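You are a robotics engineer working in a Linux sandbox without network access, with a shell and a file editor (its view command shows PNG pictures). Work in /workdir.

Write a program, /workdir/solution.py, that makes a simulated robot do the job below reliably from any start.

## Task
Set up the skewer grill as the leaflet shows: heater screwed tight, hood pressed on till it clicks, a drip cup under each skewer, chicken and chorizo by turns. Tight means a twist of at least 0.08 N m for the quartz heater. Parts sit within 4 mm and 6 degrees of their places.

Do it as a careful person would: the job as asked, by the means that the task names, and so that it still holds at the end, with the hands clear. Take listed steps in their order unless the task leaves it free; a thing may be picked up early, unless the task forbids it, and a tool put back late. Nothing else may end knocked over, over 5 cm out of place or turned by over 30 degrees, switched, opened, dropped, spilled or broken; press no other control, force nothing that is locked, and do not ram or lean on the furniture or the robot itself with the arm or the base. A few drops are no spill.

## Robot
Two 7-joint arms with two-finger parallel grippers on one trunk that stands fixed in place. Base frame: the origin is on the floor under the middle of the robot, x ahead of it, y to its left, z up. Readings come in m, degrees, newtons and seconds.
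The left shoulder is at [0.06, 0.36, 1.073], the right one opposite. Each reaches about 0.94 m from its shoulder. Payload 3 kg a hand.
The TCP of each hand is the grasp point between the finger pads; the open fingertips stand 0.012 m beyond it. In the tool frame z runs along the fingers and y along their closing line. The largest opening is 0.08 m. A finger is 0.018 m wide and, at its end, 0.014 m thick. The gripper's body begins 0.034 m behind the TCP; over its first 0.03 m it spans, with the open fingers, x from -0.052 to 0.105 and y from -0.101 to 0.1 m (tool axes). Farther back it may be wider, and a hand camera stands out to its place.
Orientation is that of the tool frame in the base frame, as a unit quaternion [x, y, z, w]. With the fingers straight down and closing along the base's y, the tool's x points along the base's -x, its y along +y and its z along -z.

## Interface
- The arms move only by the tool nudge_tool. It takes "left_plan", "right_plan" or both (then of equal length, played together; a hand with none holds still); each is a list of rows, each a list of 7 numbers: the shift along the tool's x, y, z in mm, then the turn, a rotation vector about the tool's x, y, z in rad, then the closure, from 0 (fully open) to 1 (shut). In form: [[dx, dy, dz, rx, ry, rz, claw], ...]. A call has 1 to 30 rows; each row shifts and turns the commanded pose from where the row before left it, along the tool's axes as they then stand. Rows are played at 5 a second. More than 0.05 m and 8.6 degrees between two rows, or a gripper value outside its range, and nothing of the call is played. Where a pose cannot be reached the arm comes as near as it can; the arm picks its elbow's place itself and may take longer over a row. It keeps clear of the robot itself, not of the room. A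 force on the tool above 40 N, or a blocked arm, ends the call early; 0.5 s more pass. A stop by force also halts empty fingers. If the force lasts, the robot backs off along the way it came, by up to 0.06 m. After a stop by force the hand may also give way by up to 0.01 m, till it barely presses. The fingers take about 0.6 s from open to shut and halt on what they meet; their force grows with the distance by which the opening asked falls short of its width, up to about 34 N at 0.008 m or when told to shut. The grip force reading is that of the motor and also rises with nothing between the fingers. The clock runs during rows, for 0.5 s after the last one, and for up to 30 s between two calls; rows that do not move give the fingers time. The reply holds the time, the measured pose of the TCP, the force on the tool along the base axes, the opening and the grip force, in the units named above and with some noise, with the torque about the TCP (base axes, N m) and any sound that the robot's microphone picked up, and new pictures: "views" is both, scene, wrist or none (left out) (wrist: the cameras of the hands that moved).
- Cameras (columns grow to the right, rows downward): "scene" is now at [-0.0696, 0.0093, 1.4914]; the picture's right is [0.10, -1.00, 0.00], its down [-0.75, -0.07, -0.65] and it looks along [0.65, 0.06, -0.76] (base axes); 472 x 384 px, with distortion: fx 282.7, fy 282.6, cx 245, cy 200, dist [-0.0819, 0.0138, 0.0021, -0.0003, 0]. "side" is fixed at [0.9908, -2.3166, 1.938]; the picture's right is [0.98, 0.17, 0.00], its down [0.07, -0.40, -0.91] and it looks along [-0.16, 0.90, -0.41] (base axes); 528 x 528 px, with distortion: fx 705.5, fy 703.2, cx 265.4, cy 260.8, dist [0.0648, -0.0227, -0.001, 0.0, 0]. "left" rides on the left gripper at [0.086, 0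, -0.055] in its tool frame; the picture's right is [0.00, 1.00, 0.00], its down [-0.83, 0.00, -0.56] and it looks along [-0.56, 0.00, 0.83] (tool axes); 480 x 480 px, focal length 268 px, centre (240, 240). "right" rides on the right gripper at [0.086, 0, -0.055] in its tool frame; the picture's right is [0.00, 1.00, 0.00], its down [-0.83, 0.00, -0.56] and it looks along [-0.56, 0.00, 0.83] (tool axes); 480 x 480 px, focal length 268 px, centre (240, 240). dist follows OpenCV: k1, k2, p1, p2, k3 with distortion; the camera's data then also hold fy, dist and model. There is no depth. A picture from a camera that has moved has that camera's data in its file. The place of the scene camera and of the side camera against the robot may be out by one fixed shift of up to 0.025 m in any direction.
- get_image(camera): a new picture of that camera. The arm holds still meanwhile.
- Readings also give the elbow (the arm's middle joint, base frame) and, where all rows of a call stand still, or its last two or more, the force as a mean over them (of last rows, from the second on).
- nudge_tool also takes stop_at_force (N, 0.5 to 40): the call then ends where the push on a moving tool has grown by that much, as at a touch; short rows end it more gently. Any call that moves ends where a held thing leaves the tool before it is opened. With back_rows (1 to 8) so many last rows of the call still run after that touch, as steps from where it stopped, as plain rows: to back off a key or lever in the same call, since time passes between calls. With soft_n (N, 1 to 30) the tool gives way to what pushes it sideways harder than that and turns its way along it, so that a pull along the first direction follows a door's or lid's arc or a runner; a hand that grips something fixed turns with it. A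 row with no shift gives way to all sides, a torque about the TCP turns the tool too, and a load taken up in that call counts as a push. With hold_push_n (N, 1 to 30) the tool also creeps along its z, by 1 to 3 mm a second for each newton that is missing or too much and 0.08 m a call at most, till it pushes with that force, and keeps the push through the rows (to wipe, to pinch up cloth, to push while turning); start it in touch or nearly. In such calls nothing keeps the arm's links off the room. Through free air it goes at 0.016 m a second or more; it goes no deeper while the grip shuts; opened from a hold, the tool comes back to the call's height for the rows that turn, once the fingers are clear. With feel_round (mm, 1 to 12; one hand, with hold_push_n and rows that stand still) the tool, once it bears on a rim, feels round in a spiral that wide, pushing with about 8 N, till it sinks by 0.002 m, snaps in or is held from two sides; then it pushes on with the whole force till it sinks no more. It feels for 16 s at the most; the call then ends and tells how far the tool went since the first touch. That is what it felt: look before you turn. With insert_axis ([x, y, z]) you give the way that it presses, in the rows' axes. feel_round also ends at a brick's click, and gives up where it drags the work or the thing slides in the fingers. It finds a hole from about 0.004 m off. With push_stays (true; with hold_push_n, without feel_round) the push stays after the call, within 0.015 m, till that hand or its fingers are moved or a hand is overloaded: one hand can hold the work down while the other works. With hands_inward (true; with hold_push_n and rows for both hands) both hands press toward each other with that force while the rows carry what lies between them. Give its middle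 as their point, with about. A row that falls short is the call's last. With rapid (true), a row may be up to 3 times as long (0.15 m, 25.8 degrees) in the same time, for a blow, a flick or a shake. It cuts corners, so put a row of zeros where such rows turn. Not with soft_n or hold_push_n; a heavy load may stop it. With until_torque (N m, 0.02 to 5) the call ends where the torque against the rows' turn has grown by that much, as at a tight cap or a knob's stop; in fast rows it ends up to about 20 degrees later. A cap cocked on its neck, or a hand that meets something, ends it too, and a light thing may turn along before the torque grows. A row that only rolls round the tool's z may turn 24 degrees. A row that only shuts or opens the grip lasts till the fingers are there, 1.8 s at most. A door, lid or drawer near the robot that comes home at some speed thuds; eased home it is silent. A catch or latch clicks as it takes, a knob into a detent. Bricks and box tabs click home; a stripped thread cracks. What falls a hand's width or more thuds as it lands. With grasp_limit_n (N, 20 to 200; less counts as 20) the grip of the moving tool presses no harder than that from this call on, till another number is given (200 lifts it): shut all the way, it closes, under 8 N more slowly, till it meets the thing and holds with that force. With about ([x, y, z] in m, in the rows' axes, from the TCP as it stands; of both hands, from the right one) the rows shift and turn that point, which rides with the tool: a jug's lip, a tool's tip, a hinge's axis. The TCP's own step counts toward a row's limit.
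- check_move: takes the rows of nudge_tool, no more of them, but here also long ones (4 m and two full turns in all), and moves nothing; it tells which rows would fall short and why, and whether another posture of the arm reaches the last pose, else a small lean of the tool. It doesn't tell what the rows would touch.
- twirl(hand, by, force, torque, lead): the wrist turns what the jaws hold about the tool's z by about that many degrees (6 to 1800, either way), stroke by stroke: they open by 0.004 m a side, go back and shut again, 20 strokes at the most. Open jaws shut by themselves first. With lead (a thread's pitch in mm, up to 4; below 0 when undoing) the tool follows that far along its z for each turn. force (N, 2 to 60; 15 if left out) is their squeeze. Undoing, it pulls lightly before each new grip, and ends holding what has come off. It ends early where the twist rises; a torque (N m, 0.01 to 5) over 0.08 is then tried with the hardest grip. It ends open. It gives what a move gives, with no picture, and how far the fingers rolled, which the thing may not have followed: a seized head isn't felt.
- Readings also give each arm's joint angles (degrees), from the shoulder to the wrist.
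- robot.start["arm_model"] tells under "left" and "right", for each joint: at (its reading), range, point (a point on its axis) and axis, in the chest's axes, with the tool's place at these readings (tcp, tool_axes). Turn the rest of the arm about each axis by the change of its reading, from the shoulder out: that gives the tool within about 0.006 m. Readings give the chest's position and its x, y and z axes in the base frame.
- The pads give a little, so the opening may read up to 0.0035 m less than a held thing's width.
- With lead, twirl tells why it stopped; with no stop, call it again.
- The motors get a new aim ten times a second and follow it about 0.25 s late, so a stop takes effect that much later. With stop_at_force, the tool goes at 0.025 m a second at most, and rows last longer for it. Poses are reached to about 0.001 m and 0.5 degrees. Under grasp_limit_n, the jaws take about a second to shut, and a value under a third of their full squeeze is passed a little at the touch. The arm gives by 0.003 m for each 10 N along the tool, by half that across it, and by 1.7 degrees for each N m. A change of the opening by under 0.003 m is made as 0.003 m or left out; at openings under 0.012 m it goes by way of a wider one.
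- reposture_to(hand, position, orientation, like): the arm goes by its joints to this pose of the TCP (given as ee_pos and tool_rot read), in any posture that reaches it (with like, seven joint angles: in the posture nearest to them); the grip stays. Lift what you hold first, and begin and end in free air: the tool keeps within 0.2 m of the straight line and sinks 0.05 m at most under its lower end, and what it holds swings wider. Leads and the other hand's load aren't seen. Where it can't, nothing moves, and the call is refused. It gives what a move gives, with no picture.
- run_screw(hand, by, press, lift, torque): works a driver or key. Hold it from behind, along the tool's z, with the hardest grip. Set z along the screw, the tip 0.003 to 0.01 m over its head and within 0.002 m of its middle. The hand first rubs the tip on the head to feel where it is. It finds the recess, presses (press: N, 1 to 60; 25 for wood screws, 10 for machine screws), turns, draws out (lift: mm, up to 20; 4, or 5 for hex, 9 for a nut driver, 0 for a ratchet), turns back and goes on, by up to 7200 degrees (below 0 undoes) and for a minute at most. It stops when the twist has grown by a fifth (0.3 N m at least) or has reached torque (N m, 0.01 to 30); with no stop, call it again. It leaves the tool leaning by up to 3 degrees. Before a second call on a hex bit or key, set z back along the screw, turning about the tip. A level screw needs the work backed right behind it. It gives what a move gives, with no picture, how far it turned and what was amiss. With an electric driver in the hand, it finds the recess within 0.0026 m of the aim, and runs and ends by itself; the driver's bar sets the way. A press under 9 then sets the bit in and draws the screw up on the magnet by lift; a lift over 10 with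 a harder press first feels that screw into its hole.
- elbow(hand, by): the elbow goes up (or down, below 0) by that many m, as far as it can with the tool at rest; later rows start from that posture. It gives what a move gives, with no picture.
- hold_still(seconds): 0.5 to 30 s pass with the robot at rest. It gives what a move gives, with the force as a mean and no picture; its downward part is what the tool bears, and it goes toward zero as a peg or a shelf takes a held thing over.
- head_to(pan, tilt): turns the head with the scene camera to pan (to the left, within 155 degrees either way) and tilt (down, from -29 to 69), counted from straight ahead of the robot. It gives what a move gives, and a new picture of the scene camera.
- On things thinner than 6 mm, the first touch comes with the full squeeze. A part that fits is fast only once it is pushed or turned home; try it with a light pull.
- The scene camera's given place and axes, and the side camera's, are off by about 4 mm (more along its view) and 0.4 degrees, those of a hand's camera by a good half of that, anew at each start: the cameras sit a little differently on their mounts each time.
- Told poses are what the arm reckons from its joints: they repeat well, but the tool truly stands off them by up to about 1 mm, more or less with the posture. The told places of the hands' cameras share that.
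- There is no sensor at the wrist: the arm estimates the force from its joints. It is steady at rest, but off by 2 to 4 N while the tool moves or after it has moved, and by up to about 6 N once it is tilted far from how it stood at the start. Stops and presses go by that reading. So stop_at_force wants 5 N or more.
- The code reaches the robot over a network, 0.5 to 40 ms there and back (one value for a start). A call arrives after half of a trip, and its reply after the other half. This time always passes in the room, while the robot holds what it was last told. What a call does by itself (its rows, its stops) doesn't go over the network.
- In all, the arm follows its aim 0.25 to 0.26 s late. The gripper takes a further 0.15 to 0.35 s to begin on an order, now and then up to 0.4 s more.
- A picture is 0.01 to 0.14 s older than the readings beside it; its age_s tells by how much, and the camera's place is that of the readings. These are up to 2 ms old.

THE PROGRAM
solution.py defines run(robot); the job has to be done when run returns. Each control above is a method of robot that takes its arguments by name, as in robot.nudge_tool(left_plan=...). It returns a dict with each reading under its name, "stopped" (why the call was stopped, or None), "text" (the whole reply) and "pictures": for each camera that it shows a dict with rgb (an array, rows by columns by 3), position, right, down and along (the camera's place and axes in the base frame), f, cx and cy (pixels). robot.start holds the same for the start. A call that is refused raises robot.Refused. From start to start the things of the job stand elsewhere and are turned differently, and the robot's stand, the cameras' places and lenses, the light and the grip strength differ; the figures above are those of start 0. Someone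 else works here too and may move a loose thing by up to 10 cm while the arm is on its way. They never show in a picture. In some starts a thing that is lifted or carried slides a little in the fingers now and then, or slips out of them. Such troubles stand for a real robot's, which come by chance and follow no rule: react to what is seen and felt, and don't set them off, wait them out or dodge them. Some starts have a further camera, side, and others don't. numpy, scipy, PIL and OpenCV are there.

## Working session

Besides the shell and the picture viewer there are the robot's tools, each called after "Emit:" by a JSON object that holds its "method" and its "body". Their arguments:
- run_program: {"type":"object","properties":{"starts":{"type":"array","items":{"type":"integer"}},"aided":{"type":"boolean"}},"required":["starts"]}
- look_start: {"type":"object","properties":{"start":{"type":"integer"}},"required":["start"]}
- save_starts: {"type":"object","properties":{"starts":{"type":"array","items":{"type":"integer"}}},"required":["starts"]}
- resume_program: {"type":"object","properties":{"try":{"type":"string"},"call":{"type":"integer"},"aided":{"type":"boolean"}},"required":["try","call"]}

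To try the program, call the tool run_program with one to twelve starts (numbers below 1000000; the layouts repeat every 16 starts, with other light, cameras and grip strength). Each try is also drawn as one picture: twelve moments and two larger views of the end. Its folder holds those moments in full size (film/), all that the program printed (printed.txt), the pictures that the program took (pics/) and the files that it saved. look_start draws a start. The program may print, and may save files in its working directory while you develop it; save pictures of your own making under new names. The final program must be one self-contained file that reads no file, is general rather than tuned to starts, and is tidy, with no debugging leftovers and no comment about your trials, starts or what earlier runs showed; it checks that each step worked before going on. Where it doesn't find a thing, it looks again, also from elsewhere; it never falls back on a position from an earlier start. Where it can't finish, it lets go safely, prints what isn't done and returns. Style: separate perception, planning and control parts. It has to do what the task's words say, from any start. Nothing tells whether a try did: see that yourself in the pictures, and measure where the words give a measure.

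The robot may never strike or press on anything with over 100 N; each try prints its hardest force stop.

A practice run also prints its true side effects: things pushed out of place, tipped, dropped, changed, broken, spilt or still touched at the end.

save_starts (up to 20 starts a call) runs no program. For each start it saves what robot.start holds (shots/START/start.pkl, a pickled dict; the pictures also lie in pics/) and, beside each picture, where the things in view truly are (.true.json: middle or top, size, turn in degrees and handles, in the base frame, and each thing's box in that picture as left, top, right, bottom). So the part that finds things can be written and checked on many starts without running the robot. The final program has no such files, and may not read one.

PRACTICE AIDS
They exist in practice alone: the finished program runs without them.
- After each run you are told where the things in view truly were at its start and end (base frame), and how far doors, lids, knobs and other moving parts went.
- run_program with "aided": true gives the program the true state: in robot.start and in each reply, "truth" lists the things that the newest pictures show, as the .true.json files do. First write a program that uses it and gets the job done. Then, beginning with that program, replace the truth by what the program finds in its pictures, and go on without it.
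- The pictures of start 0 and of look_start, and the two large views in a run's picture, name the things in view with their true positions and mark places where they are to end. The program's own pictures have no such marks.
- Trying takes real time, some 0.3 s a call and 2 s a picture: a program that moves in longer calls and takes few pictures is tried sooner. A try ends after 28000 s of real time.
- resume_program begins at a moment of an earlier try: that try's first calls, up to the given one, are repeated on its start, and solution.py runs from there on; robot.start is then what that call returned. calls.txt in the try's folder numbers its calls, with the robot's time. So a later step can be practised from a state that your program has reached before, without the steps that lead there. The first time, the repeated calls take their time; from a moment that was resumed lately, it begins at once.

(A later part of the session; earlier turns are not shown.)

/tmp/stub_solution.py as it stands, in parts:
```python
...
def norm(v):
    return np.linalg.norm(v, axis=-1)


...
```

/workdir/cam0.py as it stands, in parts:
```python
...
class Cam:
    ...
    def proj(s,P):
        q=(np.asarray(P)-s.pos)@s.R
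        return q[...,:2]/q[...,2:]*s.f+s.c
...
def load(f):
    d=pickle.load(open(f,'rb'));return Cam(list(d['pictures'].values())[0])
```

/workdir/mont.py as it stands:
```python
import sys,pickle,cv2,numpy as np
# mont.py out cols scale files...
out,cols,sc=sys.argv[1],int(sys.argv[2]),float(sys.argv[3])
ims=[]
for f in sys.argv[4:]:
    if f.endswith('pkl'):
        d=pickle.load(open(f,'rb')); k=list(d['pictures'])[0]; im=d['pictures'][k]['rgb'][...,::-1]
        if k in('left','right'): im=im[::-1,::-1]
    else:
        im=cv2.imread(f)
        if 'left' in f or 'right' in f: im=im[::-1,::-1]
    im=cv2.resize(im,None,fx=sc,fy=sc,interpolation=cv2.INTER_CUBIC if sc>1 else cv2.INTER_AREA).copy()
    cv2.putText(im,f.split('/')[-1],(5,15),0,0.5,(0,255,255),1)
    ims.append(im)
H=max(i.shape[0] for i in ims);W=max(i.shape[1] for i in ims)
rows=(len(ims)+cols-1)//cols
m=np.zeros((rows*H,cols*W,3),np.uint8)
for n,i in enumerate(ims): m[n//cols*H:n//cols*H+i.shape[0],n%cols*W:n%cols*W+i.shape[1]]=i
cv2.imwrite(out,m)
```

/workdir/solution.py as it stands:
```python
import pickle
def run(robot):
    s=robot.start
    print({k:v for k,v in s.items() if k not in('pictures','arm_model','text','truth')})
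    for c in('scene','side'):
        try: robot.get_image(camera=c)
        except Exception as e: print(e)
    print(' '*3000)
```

Emit:
{"method": "resume_program", "body": {"try": "010_start3", "call": 267, "aided": true}}

```text
start 3: the program ran to its end; ended at 602 s after 2 calls; force stops 0; side effects: none; picture: runs/011_start3/film.png
truly, at the start (base frame, m): red grill base middle [0.699, -0.047, 0.779], turned -81.0 degrees; slotted heater guard middle [0.884, 0.209, 0.81], turned -82.0 degrees; drip cup middle [0.652, 0.132, 0.748], turned -105.0 degrees; chicken skewer middle [0.755, -0.251, 0.84], turned 148.0 degrees; drip cup middle [0.618, 0.234, 0.748], turned -95.0 degrees; chorizo skewer middle [0.824, -0.251, 0.84], turned -59.0 degrees; drip cup middle [0.676, 0.35, 0.748], turned -110.0 degrees; chicken skewer middle [0.754, -0.322, 0.84], turned 27.0 degrees; drip cup middle [0.796, 0.142, 0.748], turned -94.0 degrees; chorizo skewer middle [0.826, -0.319, 0.84], turned -163.0 degrees; drip cup middle [0.701, 0.267, 0.748], turned -113.0 degrees; chicken skewer middle [0.755, -0.39, 0.84], turned -23.0 degrees; drip cup middle [0.794, 0.246, 0.748], turned -63.0 degrees; chorizo skewer middle [0.823, -0.389, 0.84], turned -103.0 degrees; quartz heater middle [0.861, 0.123, 0.804], turned -95.0 degrees; guard hood middle [0.902, 0.347, 0.76], turned -82.0 degrees
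truly, at the end (base frame, m): red grill base middle [0.699, -0.047, 0.779], turned -81.0 degrees; slotted heater guard middle [0.699, -0.047, 0.854], turned -107.0 degrees; drip cup middle [0.71, -0.122, 0.792], turned 15.0 degrees; chicken skewer middle [0.755, -0.251, 0.84], turned 148.0 degrees; drip cup middle [0.77, -0.074, 0.792], turned -39.0 degrees; chorizo skewer middle [0.824, -0.251, 0.84], turned -59.0 degrees; drip cup middle [0.687, 0.028, 0.792], turned -173.0 degrees; chicken skewer middle [0.754, -0.322, 0.84], turned 27.0 degrees; drip cup middle [0.628, -0.019, 0.792], turned -62.0 degrees; chorizo skewer middle [0.826, -0.319, 0.84], turned -163.0 degrees; drip cup middle [0.64, -0.095, 0.792], turned -74.0 degrees; chicken skewer middle [0.755, -0.39, 0.84], turned -23.0 degrees; drip cup middle [0.758, 0.001, 0.792], turned -142.0 degrees; chorizo skewer middle [0.823, -0.389, 0.84], turned -103.0 degrees; quartz heater middle [0.699, -0.047, 0.848], turned 47.0 degrees; guard hood middle [0.699, -0.047, 0.936], turned -113.0 degrees
```

```bash
cd /workdir && head -c 1500 runs/011_start3/printed.txt; ls runs/011_start3/pics; python3 mont.py v/a.png 2 1.3 runs/011_start3/pics/*.png
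```

```text
{'stopped': 'stopped in row 29 (left hand): the arm was blocked (forearm on something outside); the commanded pose is now the measured one', 'time_s': 602.3, 'left_ee_pos': [0.4834, 0.3232, 1.0808], 'left_tool_rot': [0.256, 0.966, -0.007, 0.023], 'left_wrist_force': [-0.1, 0.5, -2.4], 'left_torque': [-0.04, -0.07, -0.15], 'left_gripper_width': 0.0588, 'left_grasp_force': 0.1, 'left_joint angles': [-102.8, 53.4, 120.0, 138.3, -45.4, 77.0, 11.7], 'left_elbow': [0.079, 0.5988, 1.2952], 'right_ee_pos': [0.4702, -0.3595, 1.0796], 'right_tool_rot': [-0.256, 0.967, 0.002, -0.001], 'right_wrist_force': [-1.9, 0.4, 4.0], 'right_torque': [-0.01, -0.29, -0.06], 'right_gripper_width': 0.0588, 'right_grasp_force': 0.0, 'right_joint angles': [-65.3, -46.4, 55.5, 139.8, 38.3, 75.1, -61.5], 'right_elbow': [0.039, -0.153, 1.325], "left joints allow a turn about the tool's z of": [240.0, -130.0], 'the left forearm leant on something, up to 22 N': '', 'chest position': [0.0001, -0.0003, 1.0729], 'chest axes': [[1.0, 0.0001, -0.0001], [-0.0001, 1.0, 0.0002], [0.0001, -0.0002, 1.0]], 'head pan, tilt': [0.0, 42.0], 'stops so far': 1, 'stopped in row 29 (left hand)': 'the arm was blocked (forearm on something outside); the commanded pose is now the measured one'}
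                                                                                                                                                                                                                                               304_scene.json
304_scene.png
305_side.json
305_side.png
```

View /workdir/v/a.png

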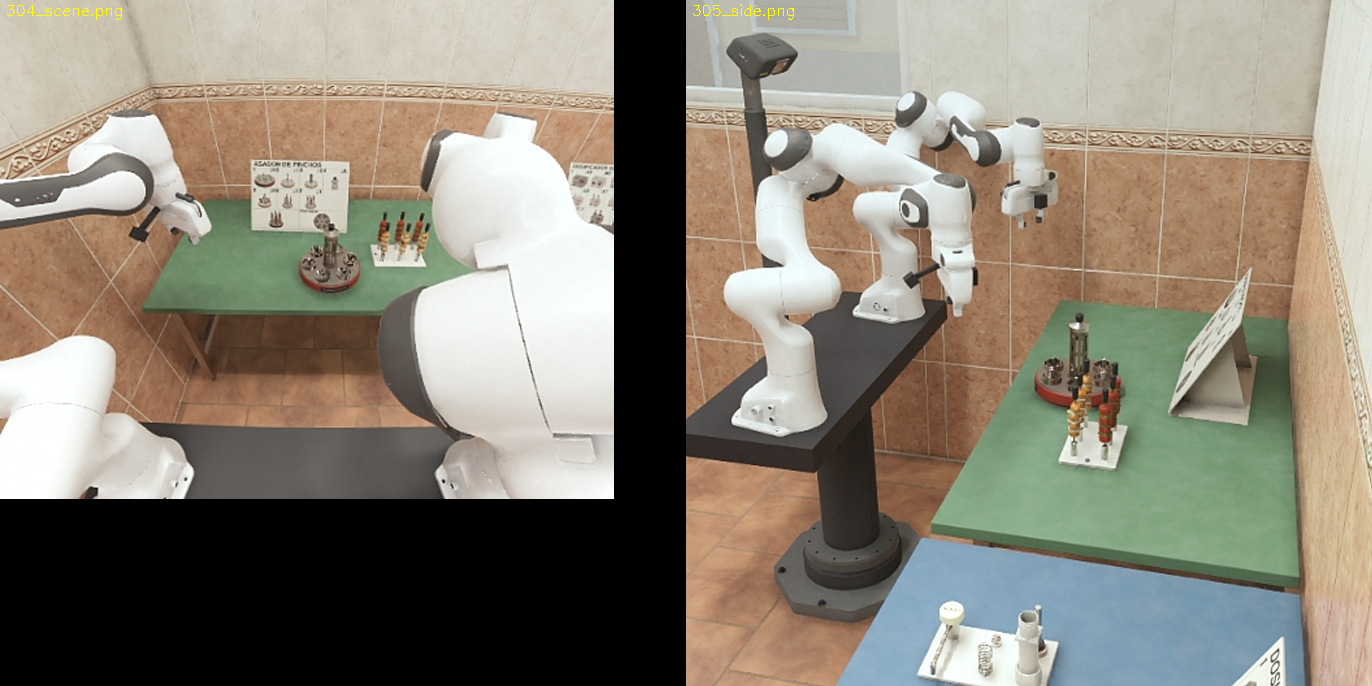

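```bash
cd /workdir && cp /tmp/stub_solution.py solution.py; R=runs/010_start4; python3 mont.py v/a.png 4 1 $R/p004* $R/p00[5-8]* $R/p009* $R/p01[3-8]*;  python3 mont.py v/b.png 4 1 $R/p019* $R/p02[0-9]* $R/p030*
```

```text
(no output)
```

View /workdir/v/a.png

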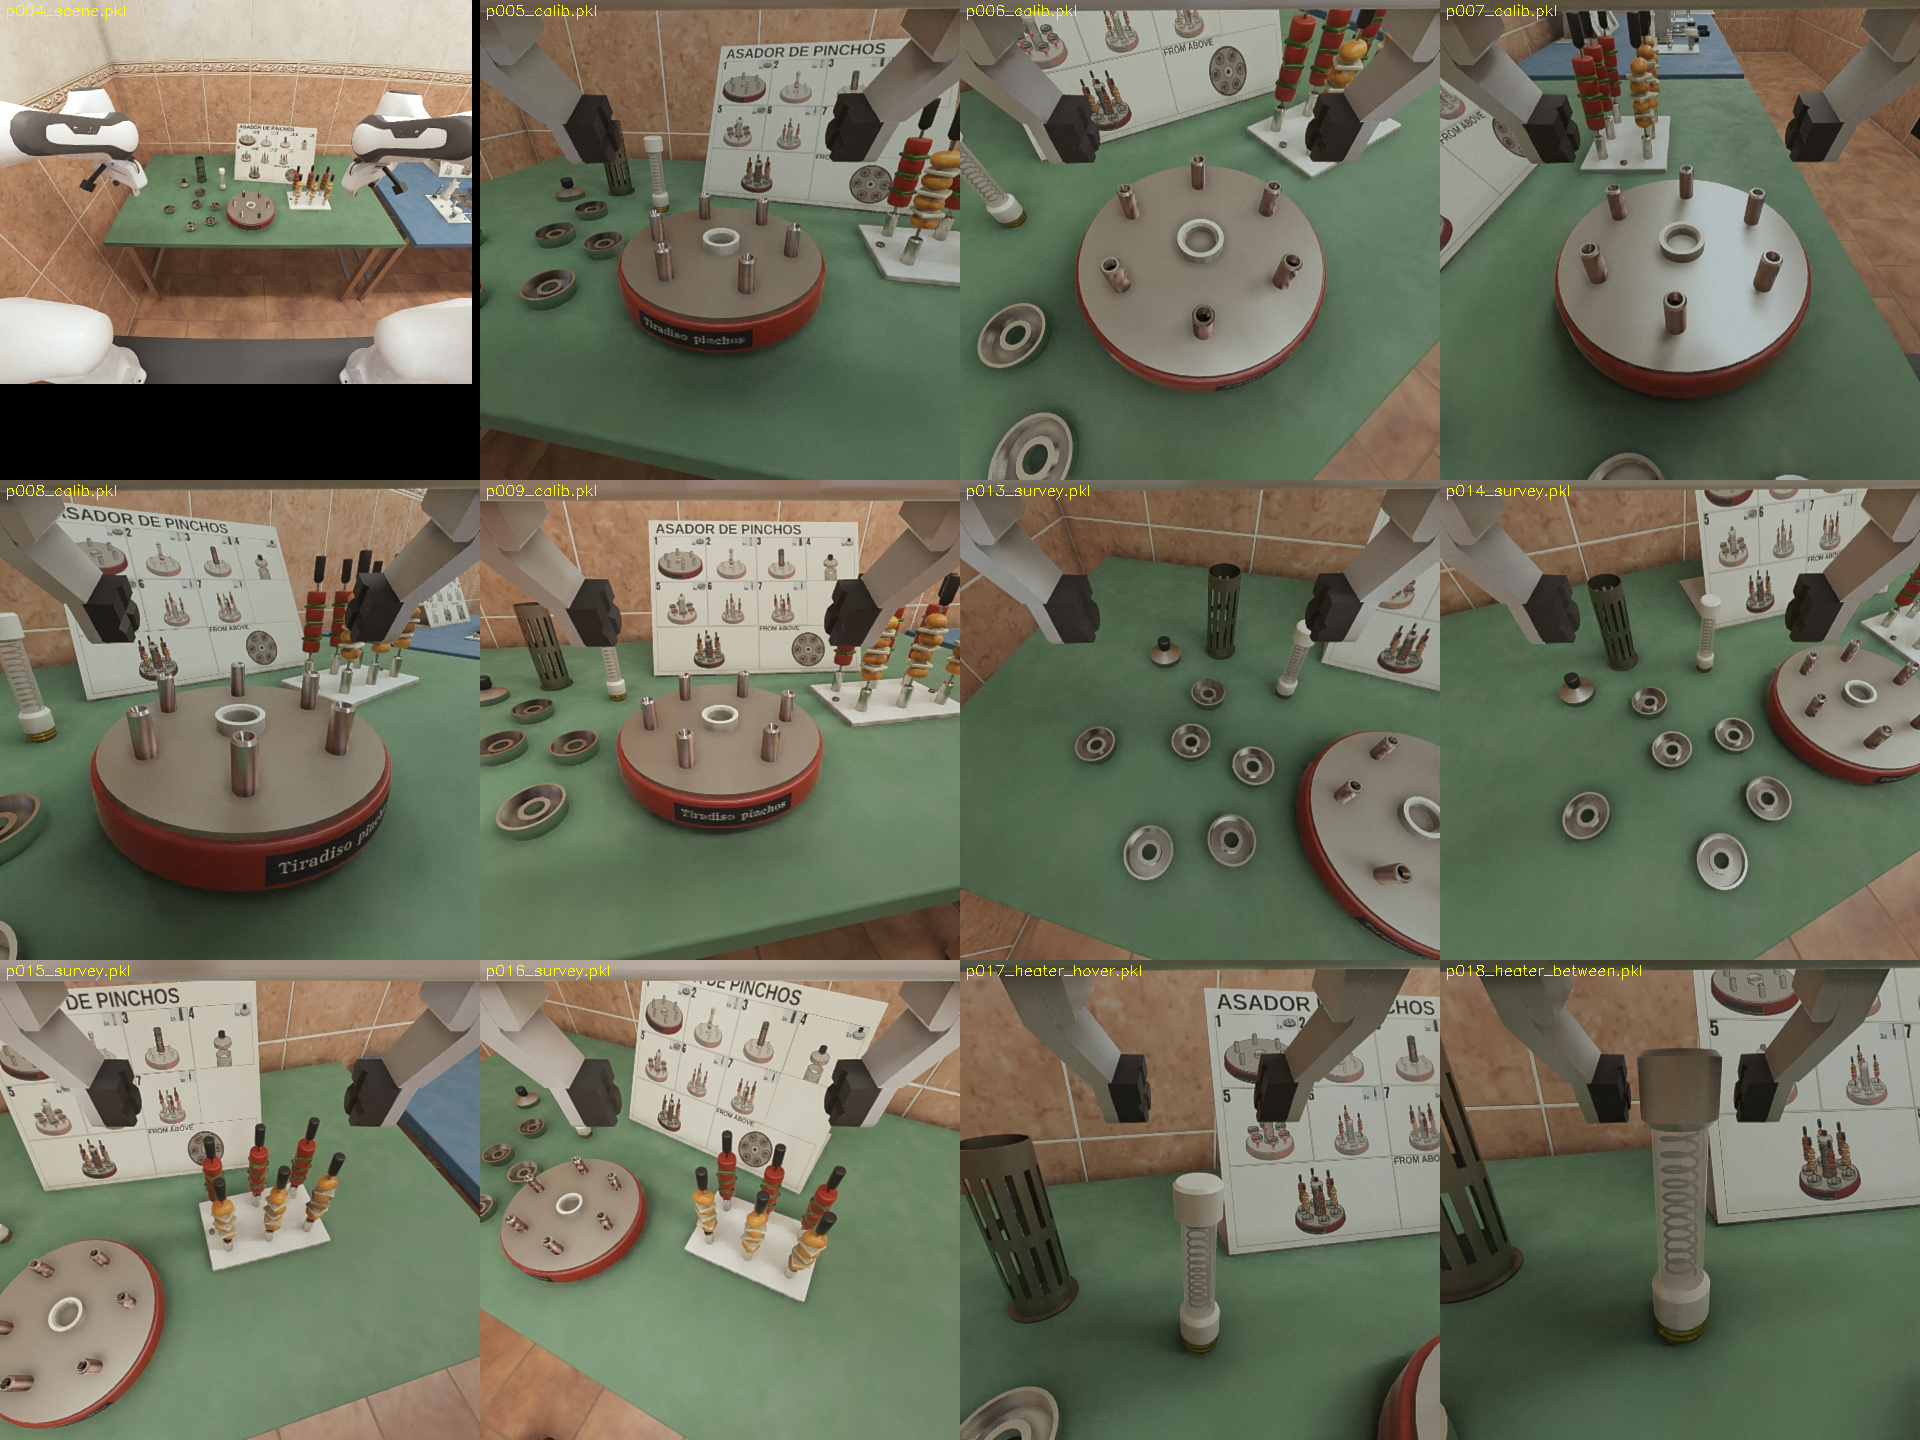

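View /workdir/v/b.png

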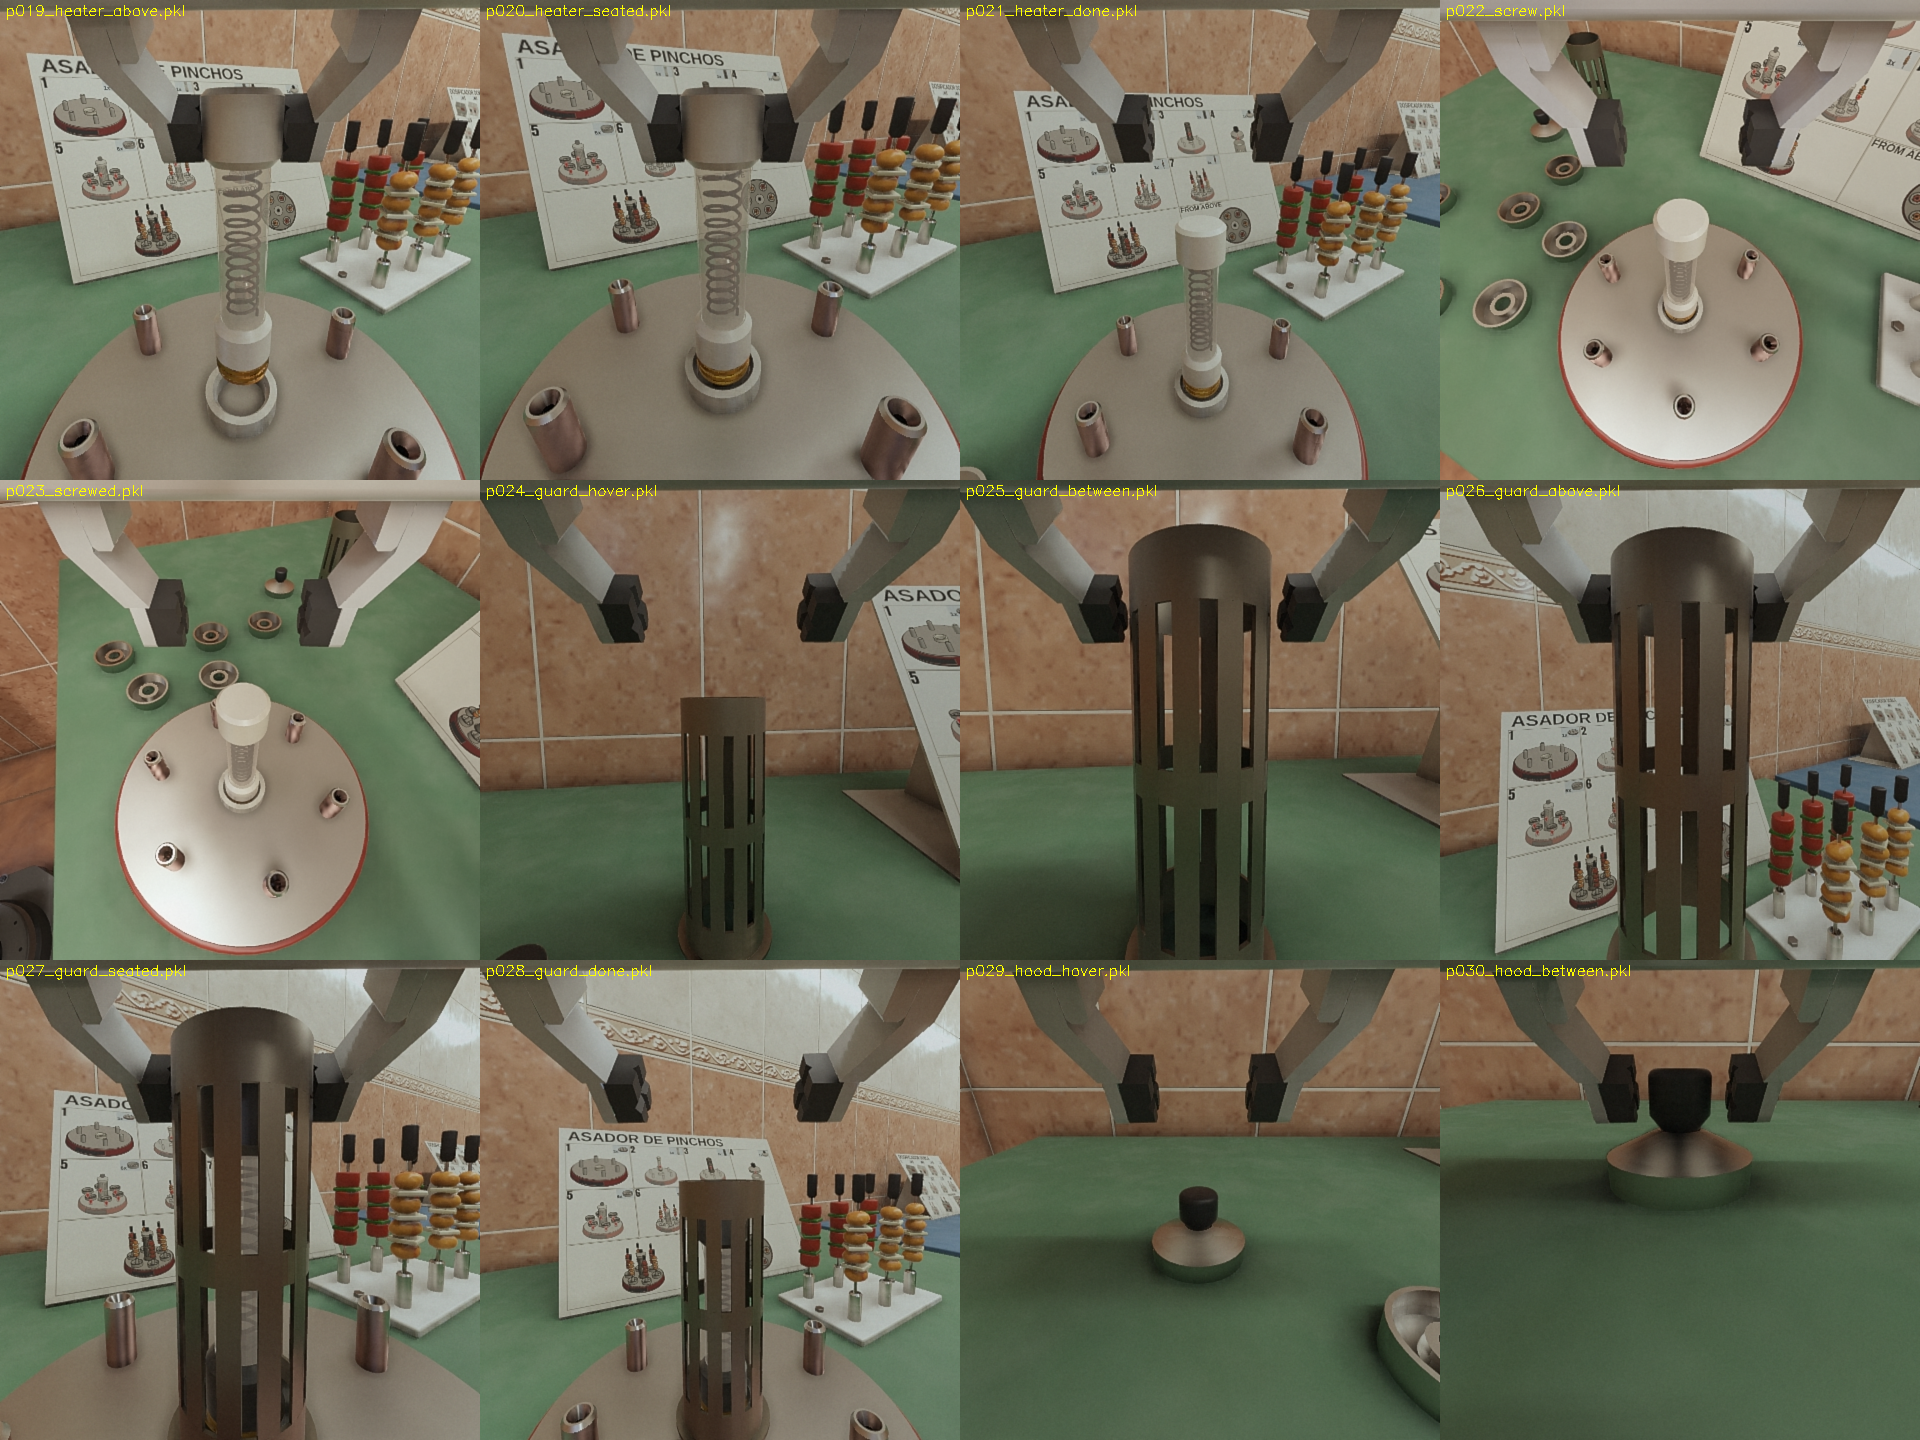

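```bash
cd /workdir && R=runs/010_start9; python3 mont.py v/a.png 4 1 $R/p03[1-8]* $R/p06[1-3]* $R/p079*;  python3 mont.py v/b.png 4 1 $R/p06[4-6]* $R/p08[0-1]* $R/p09[1345]* runs/010_start6/p02[67]* runs/010_start14/p031*
```

```text
(no output)
```

View /workdir/v/a.png

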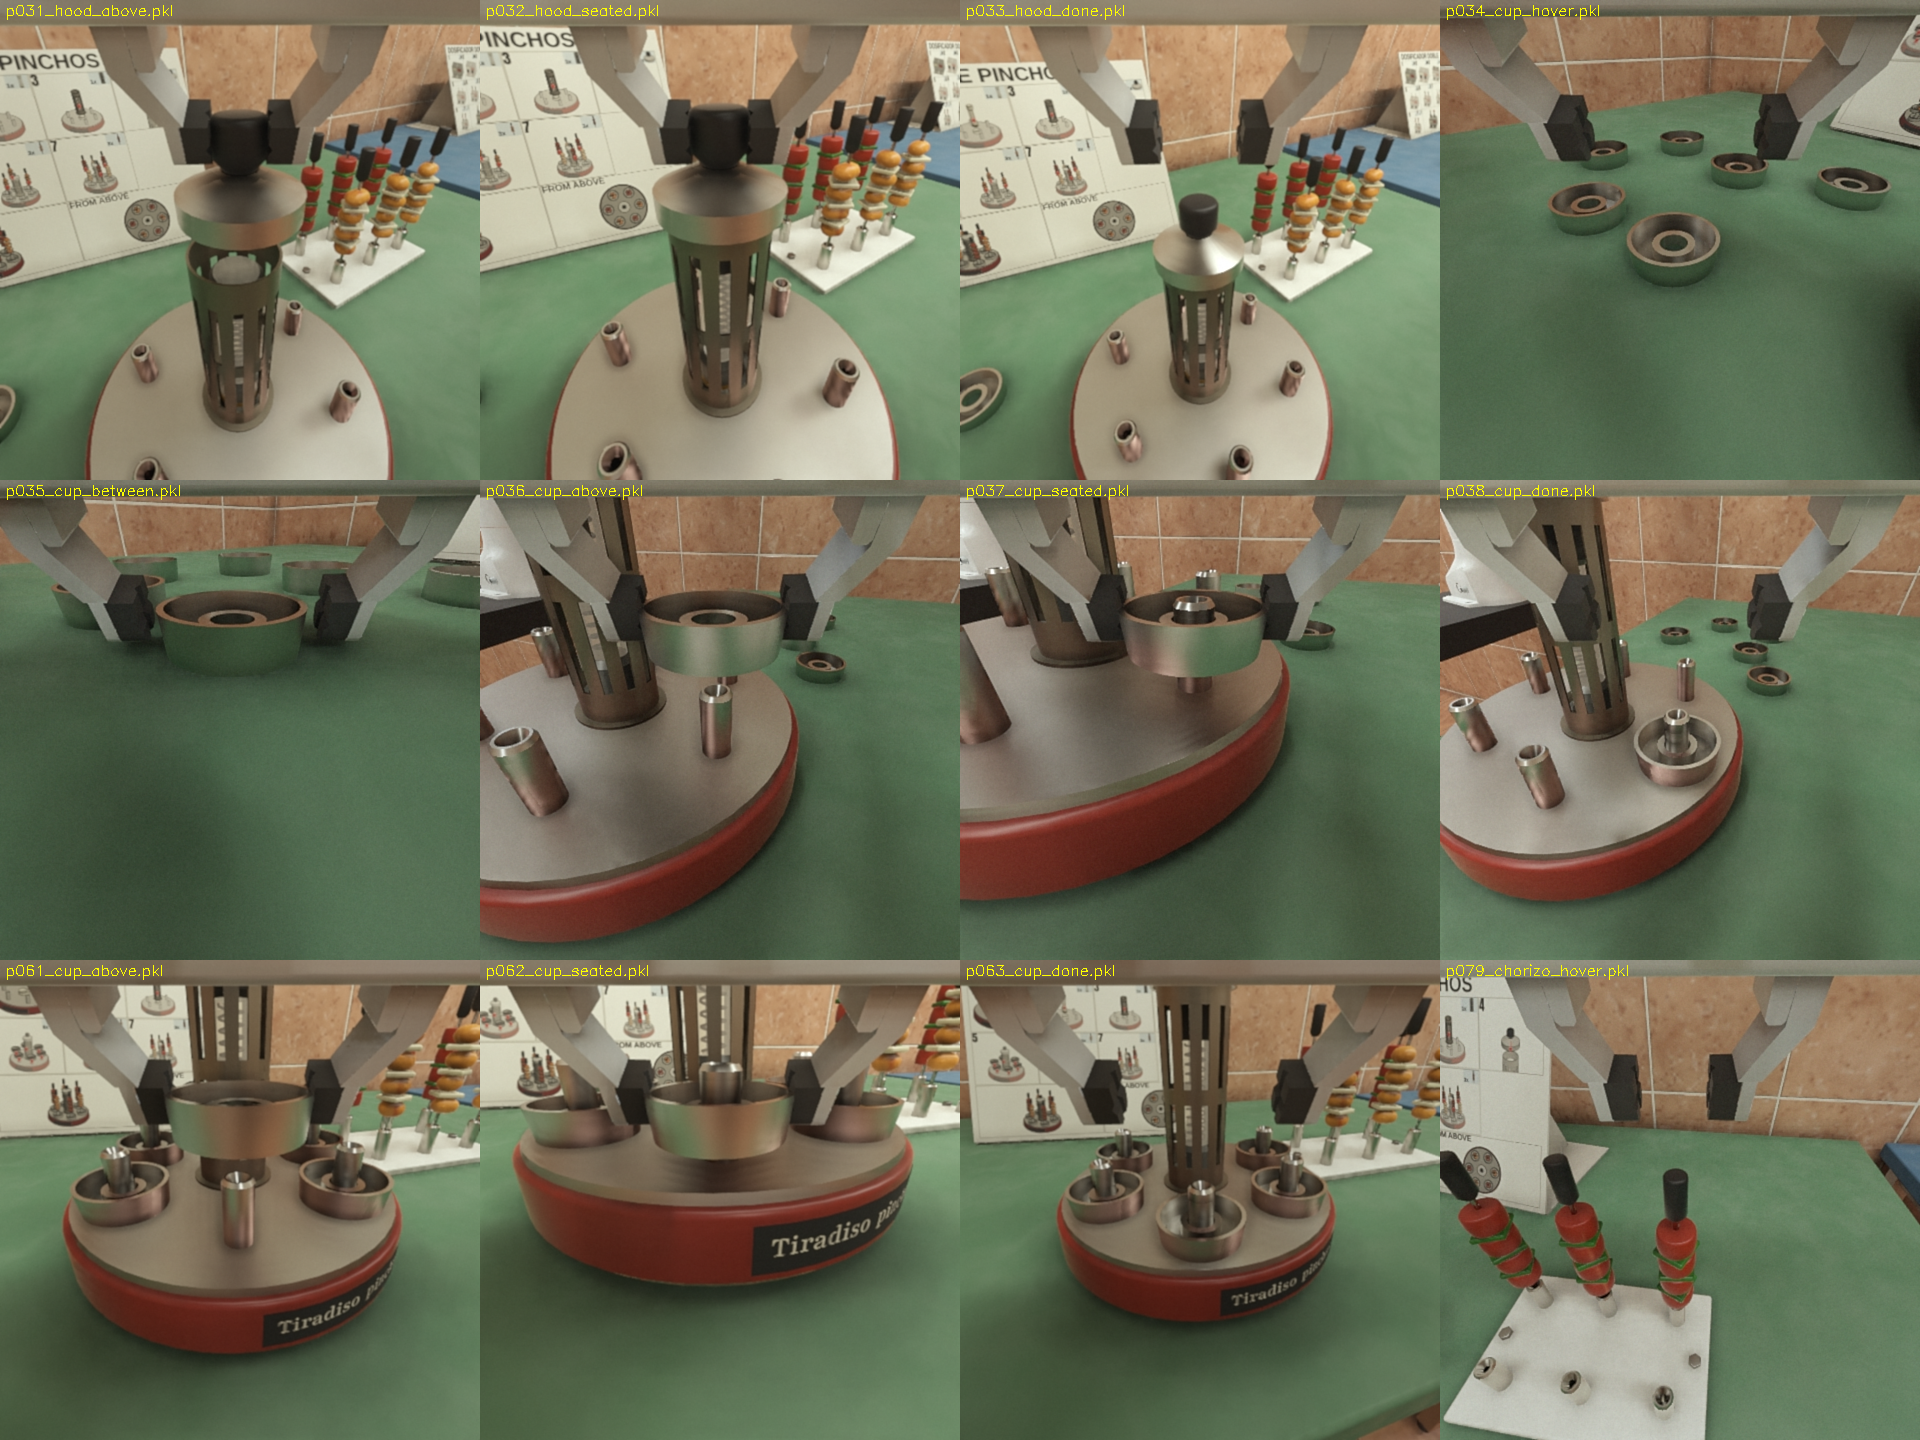

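View /workdir/v/b.png

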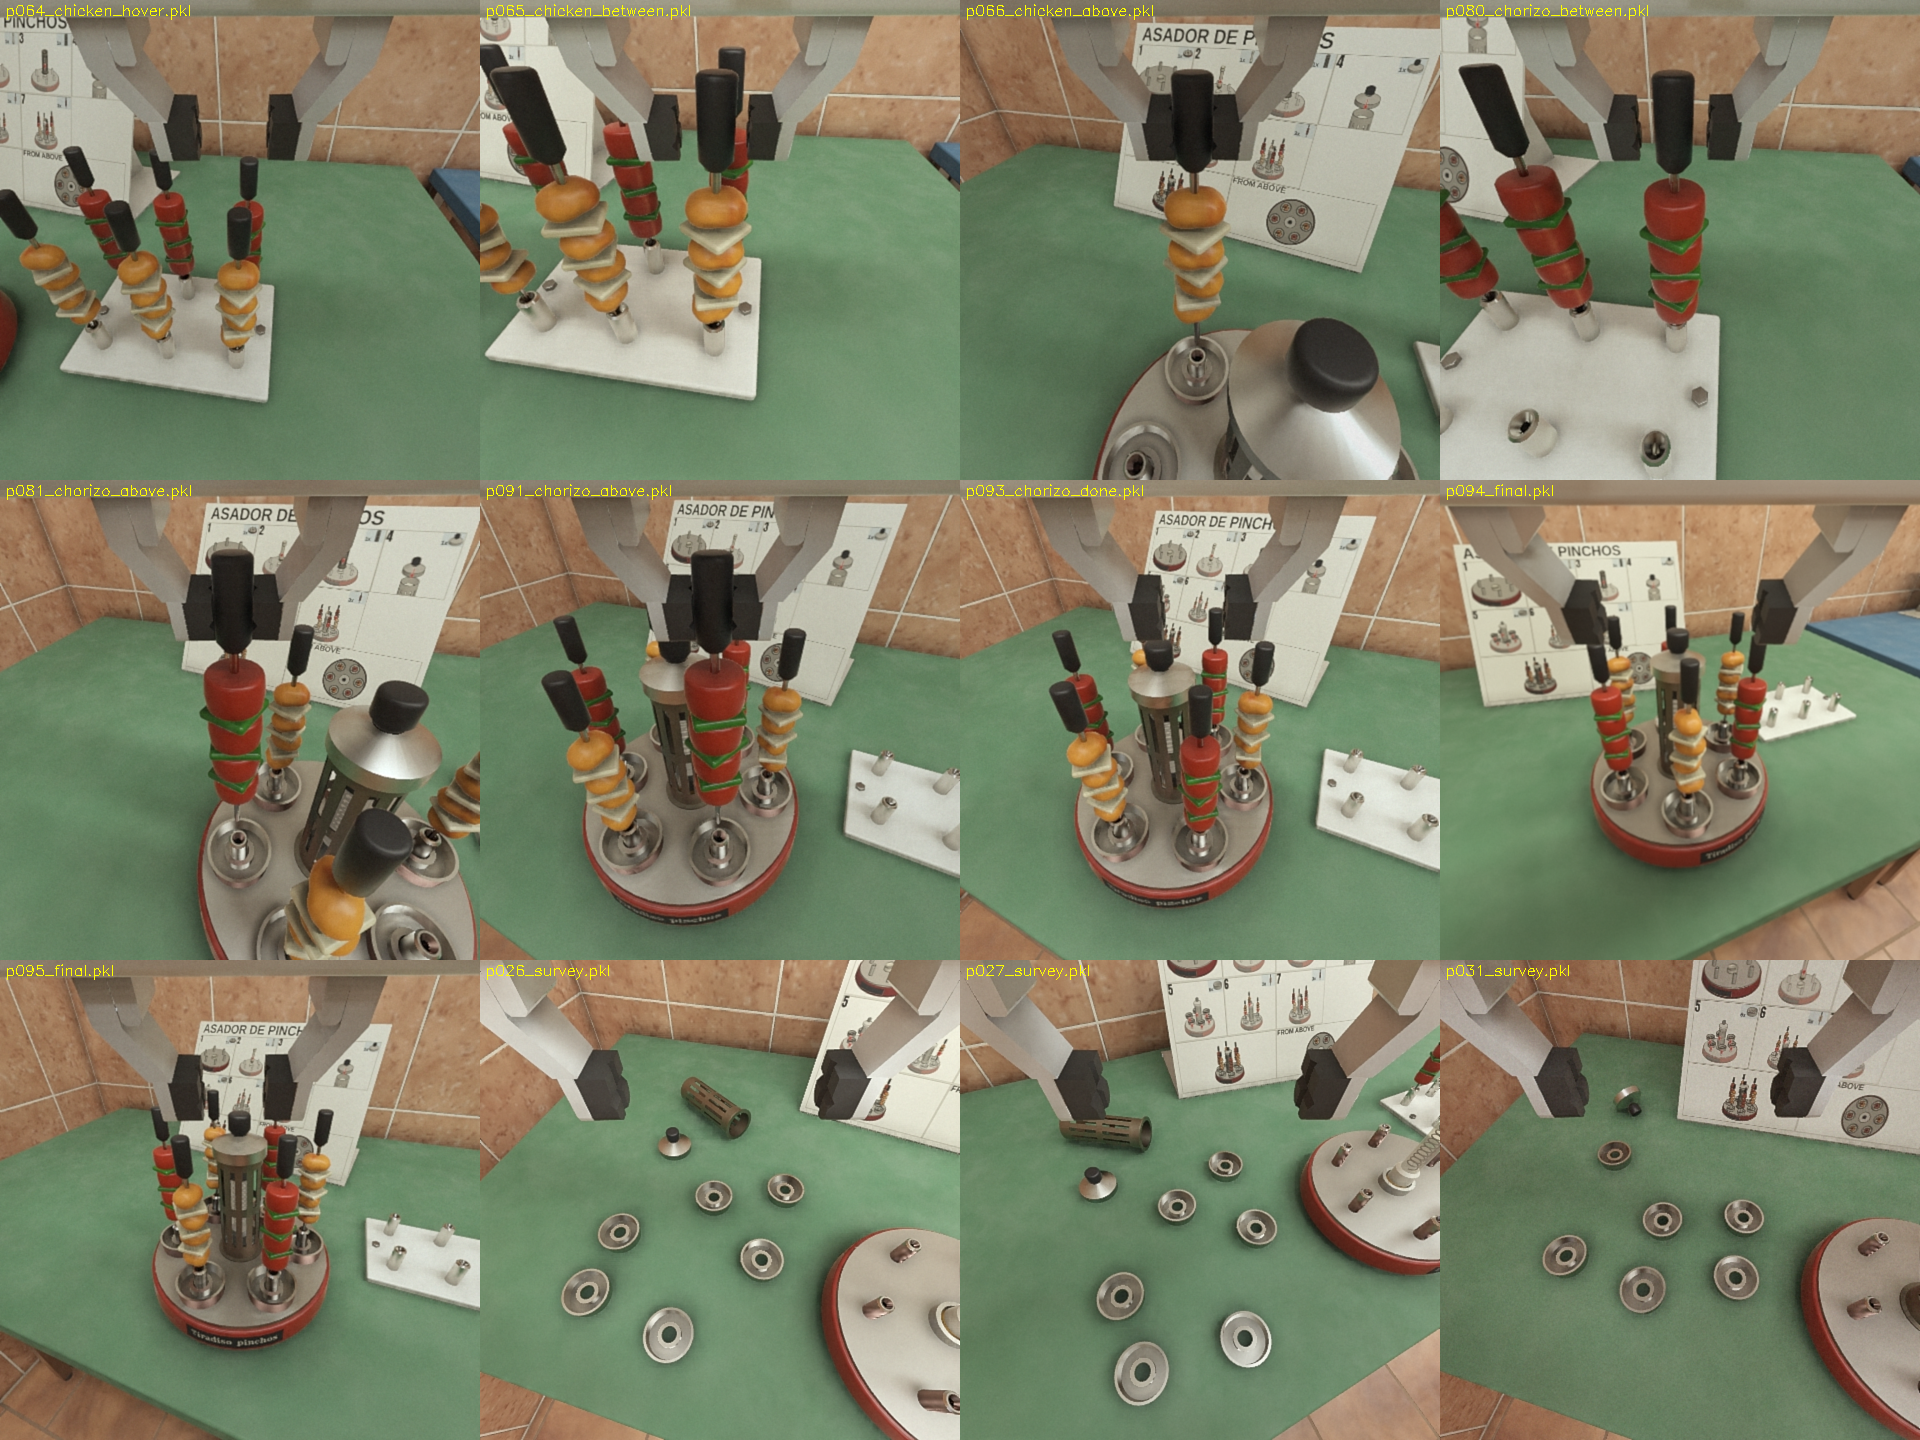

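```bash
cd /workdir && cat > t.py <<'E'
import glob,pickle,numpy as np
from cam0 import *
np.set_printoptions(linewidth=220)
def col(c,P,r=1):
    u=np.round(c.proj(P)).astype(int);return np.median(c.rgb[u[1]-r:u[1]+r+1,u[0]-r:u[0]+r+1].reshape(-1,3),0).astype(int)
for R in sorted(glob.glob('runs/009*')+glob.glob('runs/010*')):
    out=[]
    for f,items in((13,[('heater',0.05),('guard hood',0.012),('slotted',0.055)]),(16,[('chicken',0.03),('chorizo',0.03),('chorizo',0.07),('base',0)])):
        d=pickle.load(open(glob.glob(f'{R}/p0{f}*')[0],'rb'));p=list(d['pictures'].values())[0];c=Cam(p)
        a=c.rgb.reshape(-1,3).astype(int);g=a[(a[:,1]>a[:,0]*1.12)&(a[:,1]>a[:,2]*1.1)];out.append('T'+str(np.median(g,0).astype(int)))
        for n,h in items:
            t=[t for t in d['truth'] if n in t['name'] and (n!='heater' or 'quartz' in t['name'])][0];P=np.array(t['centre'])+[0,0,h]
            if n=='base':
                v=c.pos-P;v[2]=0;P=P+v/np.linalg.norm(v)*0.114;P[2]=0.765
            out.append(str(col(c,P)))
    print(R[5:],p['f'],p['cx'],p['cy'],' '.join(out))
print(p.keys(),p['position'],p['right'],p['down'],p['along'],d['right_ee_pos'],d['right_tool_rot'])
for i in range(4,14):
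    d=pickle.load(open(glob.glob(f'runs/009_start7/p{i:03d}*')[0],'rb'));print(i,[t['centre'] for t in d['truth'] if 'base' in t['name']],d.get('left_ee_pos'),d.get('right_ee_pos'))
E
python3 t.py
```

```text
009_start2 268.3 240.0 240.0 T[111 142 112] [201 198 185] [60 57 53] [96 95 77] T[127 153 119] [232 171 106] [177  74  60] [50 44 40] [130  48  36]
009_start7 268.3 240.0 240.0 T[ 91 110  79] [186 179 160] [50 43 37] [75 68 48] T[126 149 110] [224 171 103] [165  61  42] [47 42 35] [136  48  32]
009_start8 268.3 240.0 240.0 T[101 127  95] [181 177 167] [59 54 50] [137 133 119] T[122 153 120] [212 166  99] [162  66  50] [46 41 38] [124  49  35]
010_start1 268.3 240.0 240.0 T[ 88 116  86] [57 54 49] [39 41 37] [67 67 48] T[115 143 107] [198 150  86] [153  62  44] [45 41 35] [118  45  30]
010_start10 268.3 240.0 240.0 T[107 133 102] [192 186 168] [73 70 67] [78 71 53] T[101 139 118] [170 138  78] [137  57  44] [37 39 38] [103  42  34]
010_start11 268.3 240.0 240.0 T[ 95 132 108] [57 59 57] [48 48 46] [75 76 61] T[135 169 132] [223 165  88] [185  72  54] [55 50 44] [150  60  44]
010_start12 268.3 240.0 240.0 T[ 92 122  92] [181 187 172] [46 43 39] [67 67 48] T[124 152 115] [207 156  87] [160  63  46] [44 39 34] [131  51  35]
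010_start13 268.3 240.0 240.0 T[105 130  97] [186 175 153] [55 51 47] [73 68 48] T[130 158 119] [224 169  99] [171  67  48] [48 44 37] [138  53  37]
010_start14 268.3 240.0 240.0 T[110 134 101] [185 174 154] [60 55 54] [77 70 52] T[122 152 119] [198 148  81] [156  59  43] [44 40 36] [127  50  36]
010_start15 268.3 240.0 240.0 T[ 96 119  90] [220 218 207] [53 48 44] [30 28 18] T[117 149 117] [201 156  87] [154  58  42] [45 44 39] [120  48  34]
010_start3 268.3 240.0 240.0 T[102 129 101] [182 176 161] [40 39 38] [63 66 49] T[129 156 123] [208 153  91] [156  56  40] [45 40 35] [128  48  34]
010_start4 268.3 240.0 240.0 T[ 78 100  74] [135 130 114] [46 44 40] [55 53 37] T[113 135 104] [211 162 100] [149  54  39] [47 41 37] [126  46  33]
010_start5 268.3 240.0 240.0 T[103 129 100] [189 182 169] [73 69 67] [80 75 58] T[120 147 115] [199 145  71] [158  68  54] [41 36 31] [122  49  35]
010_start6 268.3 240.0 240.0 T[108 138 104] [192 182 159] [80 78 74] [79 77 56] T[113 143 113] [197 148  81] [150  54  40] [42 38 38] [125  47  35]
010_start9 268.3 240.0 240.0 T[ 92 117  85] [172 167 149] [52 47 42] [118 111  94] T[105 134 102] [200 150  76] [155  67  52] [43 43 35] [107  44  30]
dict_keys(['position', 'right', 'down', 'along', 'f', 'cx', 'cy', 'age_s', 'rgb']) [ 0.5853 -0.3503  1.1541] [-0.4215  0.9068 -0.0025] [0.7499 0.3502 0.5613] [ 0.5099  0.2348 -0.8276] [0.6641, -0.3149, 1.0993] [-0.215, 0.977, -0.001, 0.0]
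4 [[0.717, -0.061, 0.779]] None None
5 [[0.717, -0.061, 0.779]] [0.5638, -0.0881, 0.9292] [0.4701, -0.3598, 1.0803]
6 [[0.717, -0.061, 0.779]] [0.6771, -0.0328, 0.9335] [0.4702, -0.3598, 1.0802]
7 [[0.717, -0.061, 0.779]] [0.7167, 0.0131, 0.9223] [0.4701, -0.3597, 1.0803]
8 [[0.674, -0.018, 0.779]] [0.638, -0.0067, 0.8814] [0.4701, -0.3598, 1.0803]
9 [[0.653, 0.003, 0.779]] [0.4691, 0.3598, 1.0803] [0.5635, -0.0342, 0.9291]
10 [[0.653, 0.003, 0.779]] [0.4691, 0.3599, 1.0803] [0.6761, -0.0896, 0.9338]
11 [[0.653, 0.003, 0.779]] [0.4691, 0.3598, 1.0803] [0.7172, -0.1343, 0.923]
12 [[0.653, 0.003, 0.779]] [0.4691, 0.3598, 1.0803] [0.6382, -0.1162, 0.8806]
13 [[0.653, 0.003, 0.779]] [0.6566, 0.1881, 1.0175] [0.4685, -0.3596, 1.0792]
```

```bash
cd /workdir && cat > crop.py <<'E'
import sys,pickle,cv2,numpy as np,glob
# crop.py out scale file:x0,y0,x1,y1 ...  (upright coords)
ims=[]
for a in sys.argv[3:]:
    f,b=a.split(':');x0,y0,x1,y1=map(int,b.split(','));f=glob.glob(f)[0]
    im=list(pickle.load(open(f,'rb'))['pictures'].values())[0]['rgb'][::-1,::-1,::-1] if f.endswith('pkl') else cv2.imread(f)[::-1,::-1]
    ims.append(cv2.resize(im[y0:y1,x0:x1],None,fx=float(sys.argv[2]),fy=float(sys.argv[2]),interpolation=cv2.INTER_CUBIC))
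H=max(i.shape[0] for i in ims);cv2.imwrite(sys.argv[1],np.hstack([np.pad(i,((0,H-i.shape[0]),(0,4),(0,0))) for i in ims]))
E
python3 crop.py v/a.png 3.2 'runs/010_start4/p019*:180,70,300,450' 'runs/010_start9/p031*:160,90,320,300' 'runs/010_start9/p066*:190,60,290,400' 'runs/010_start9/p081*:190,60,290,400' 'runs/010_start9/p036*:160,90,320,300'
```

```text
(no output)
```

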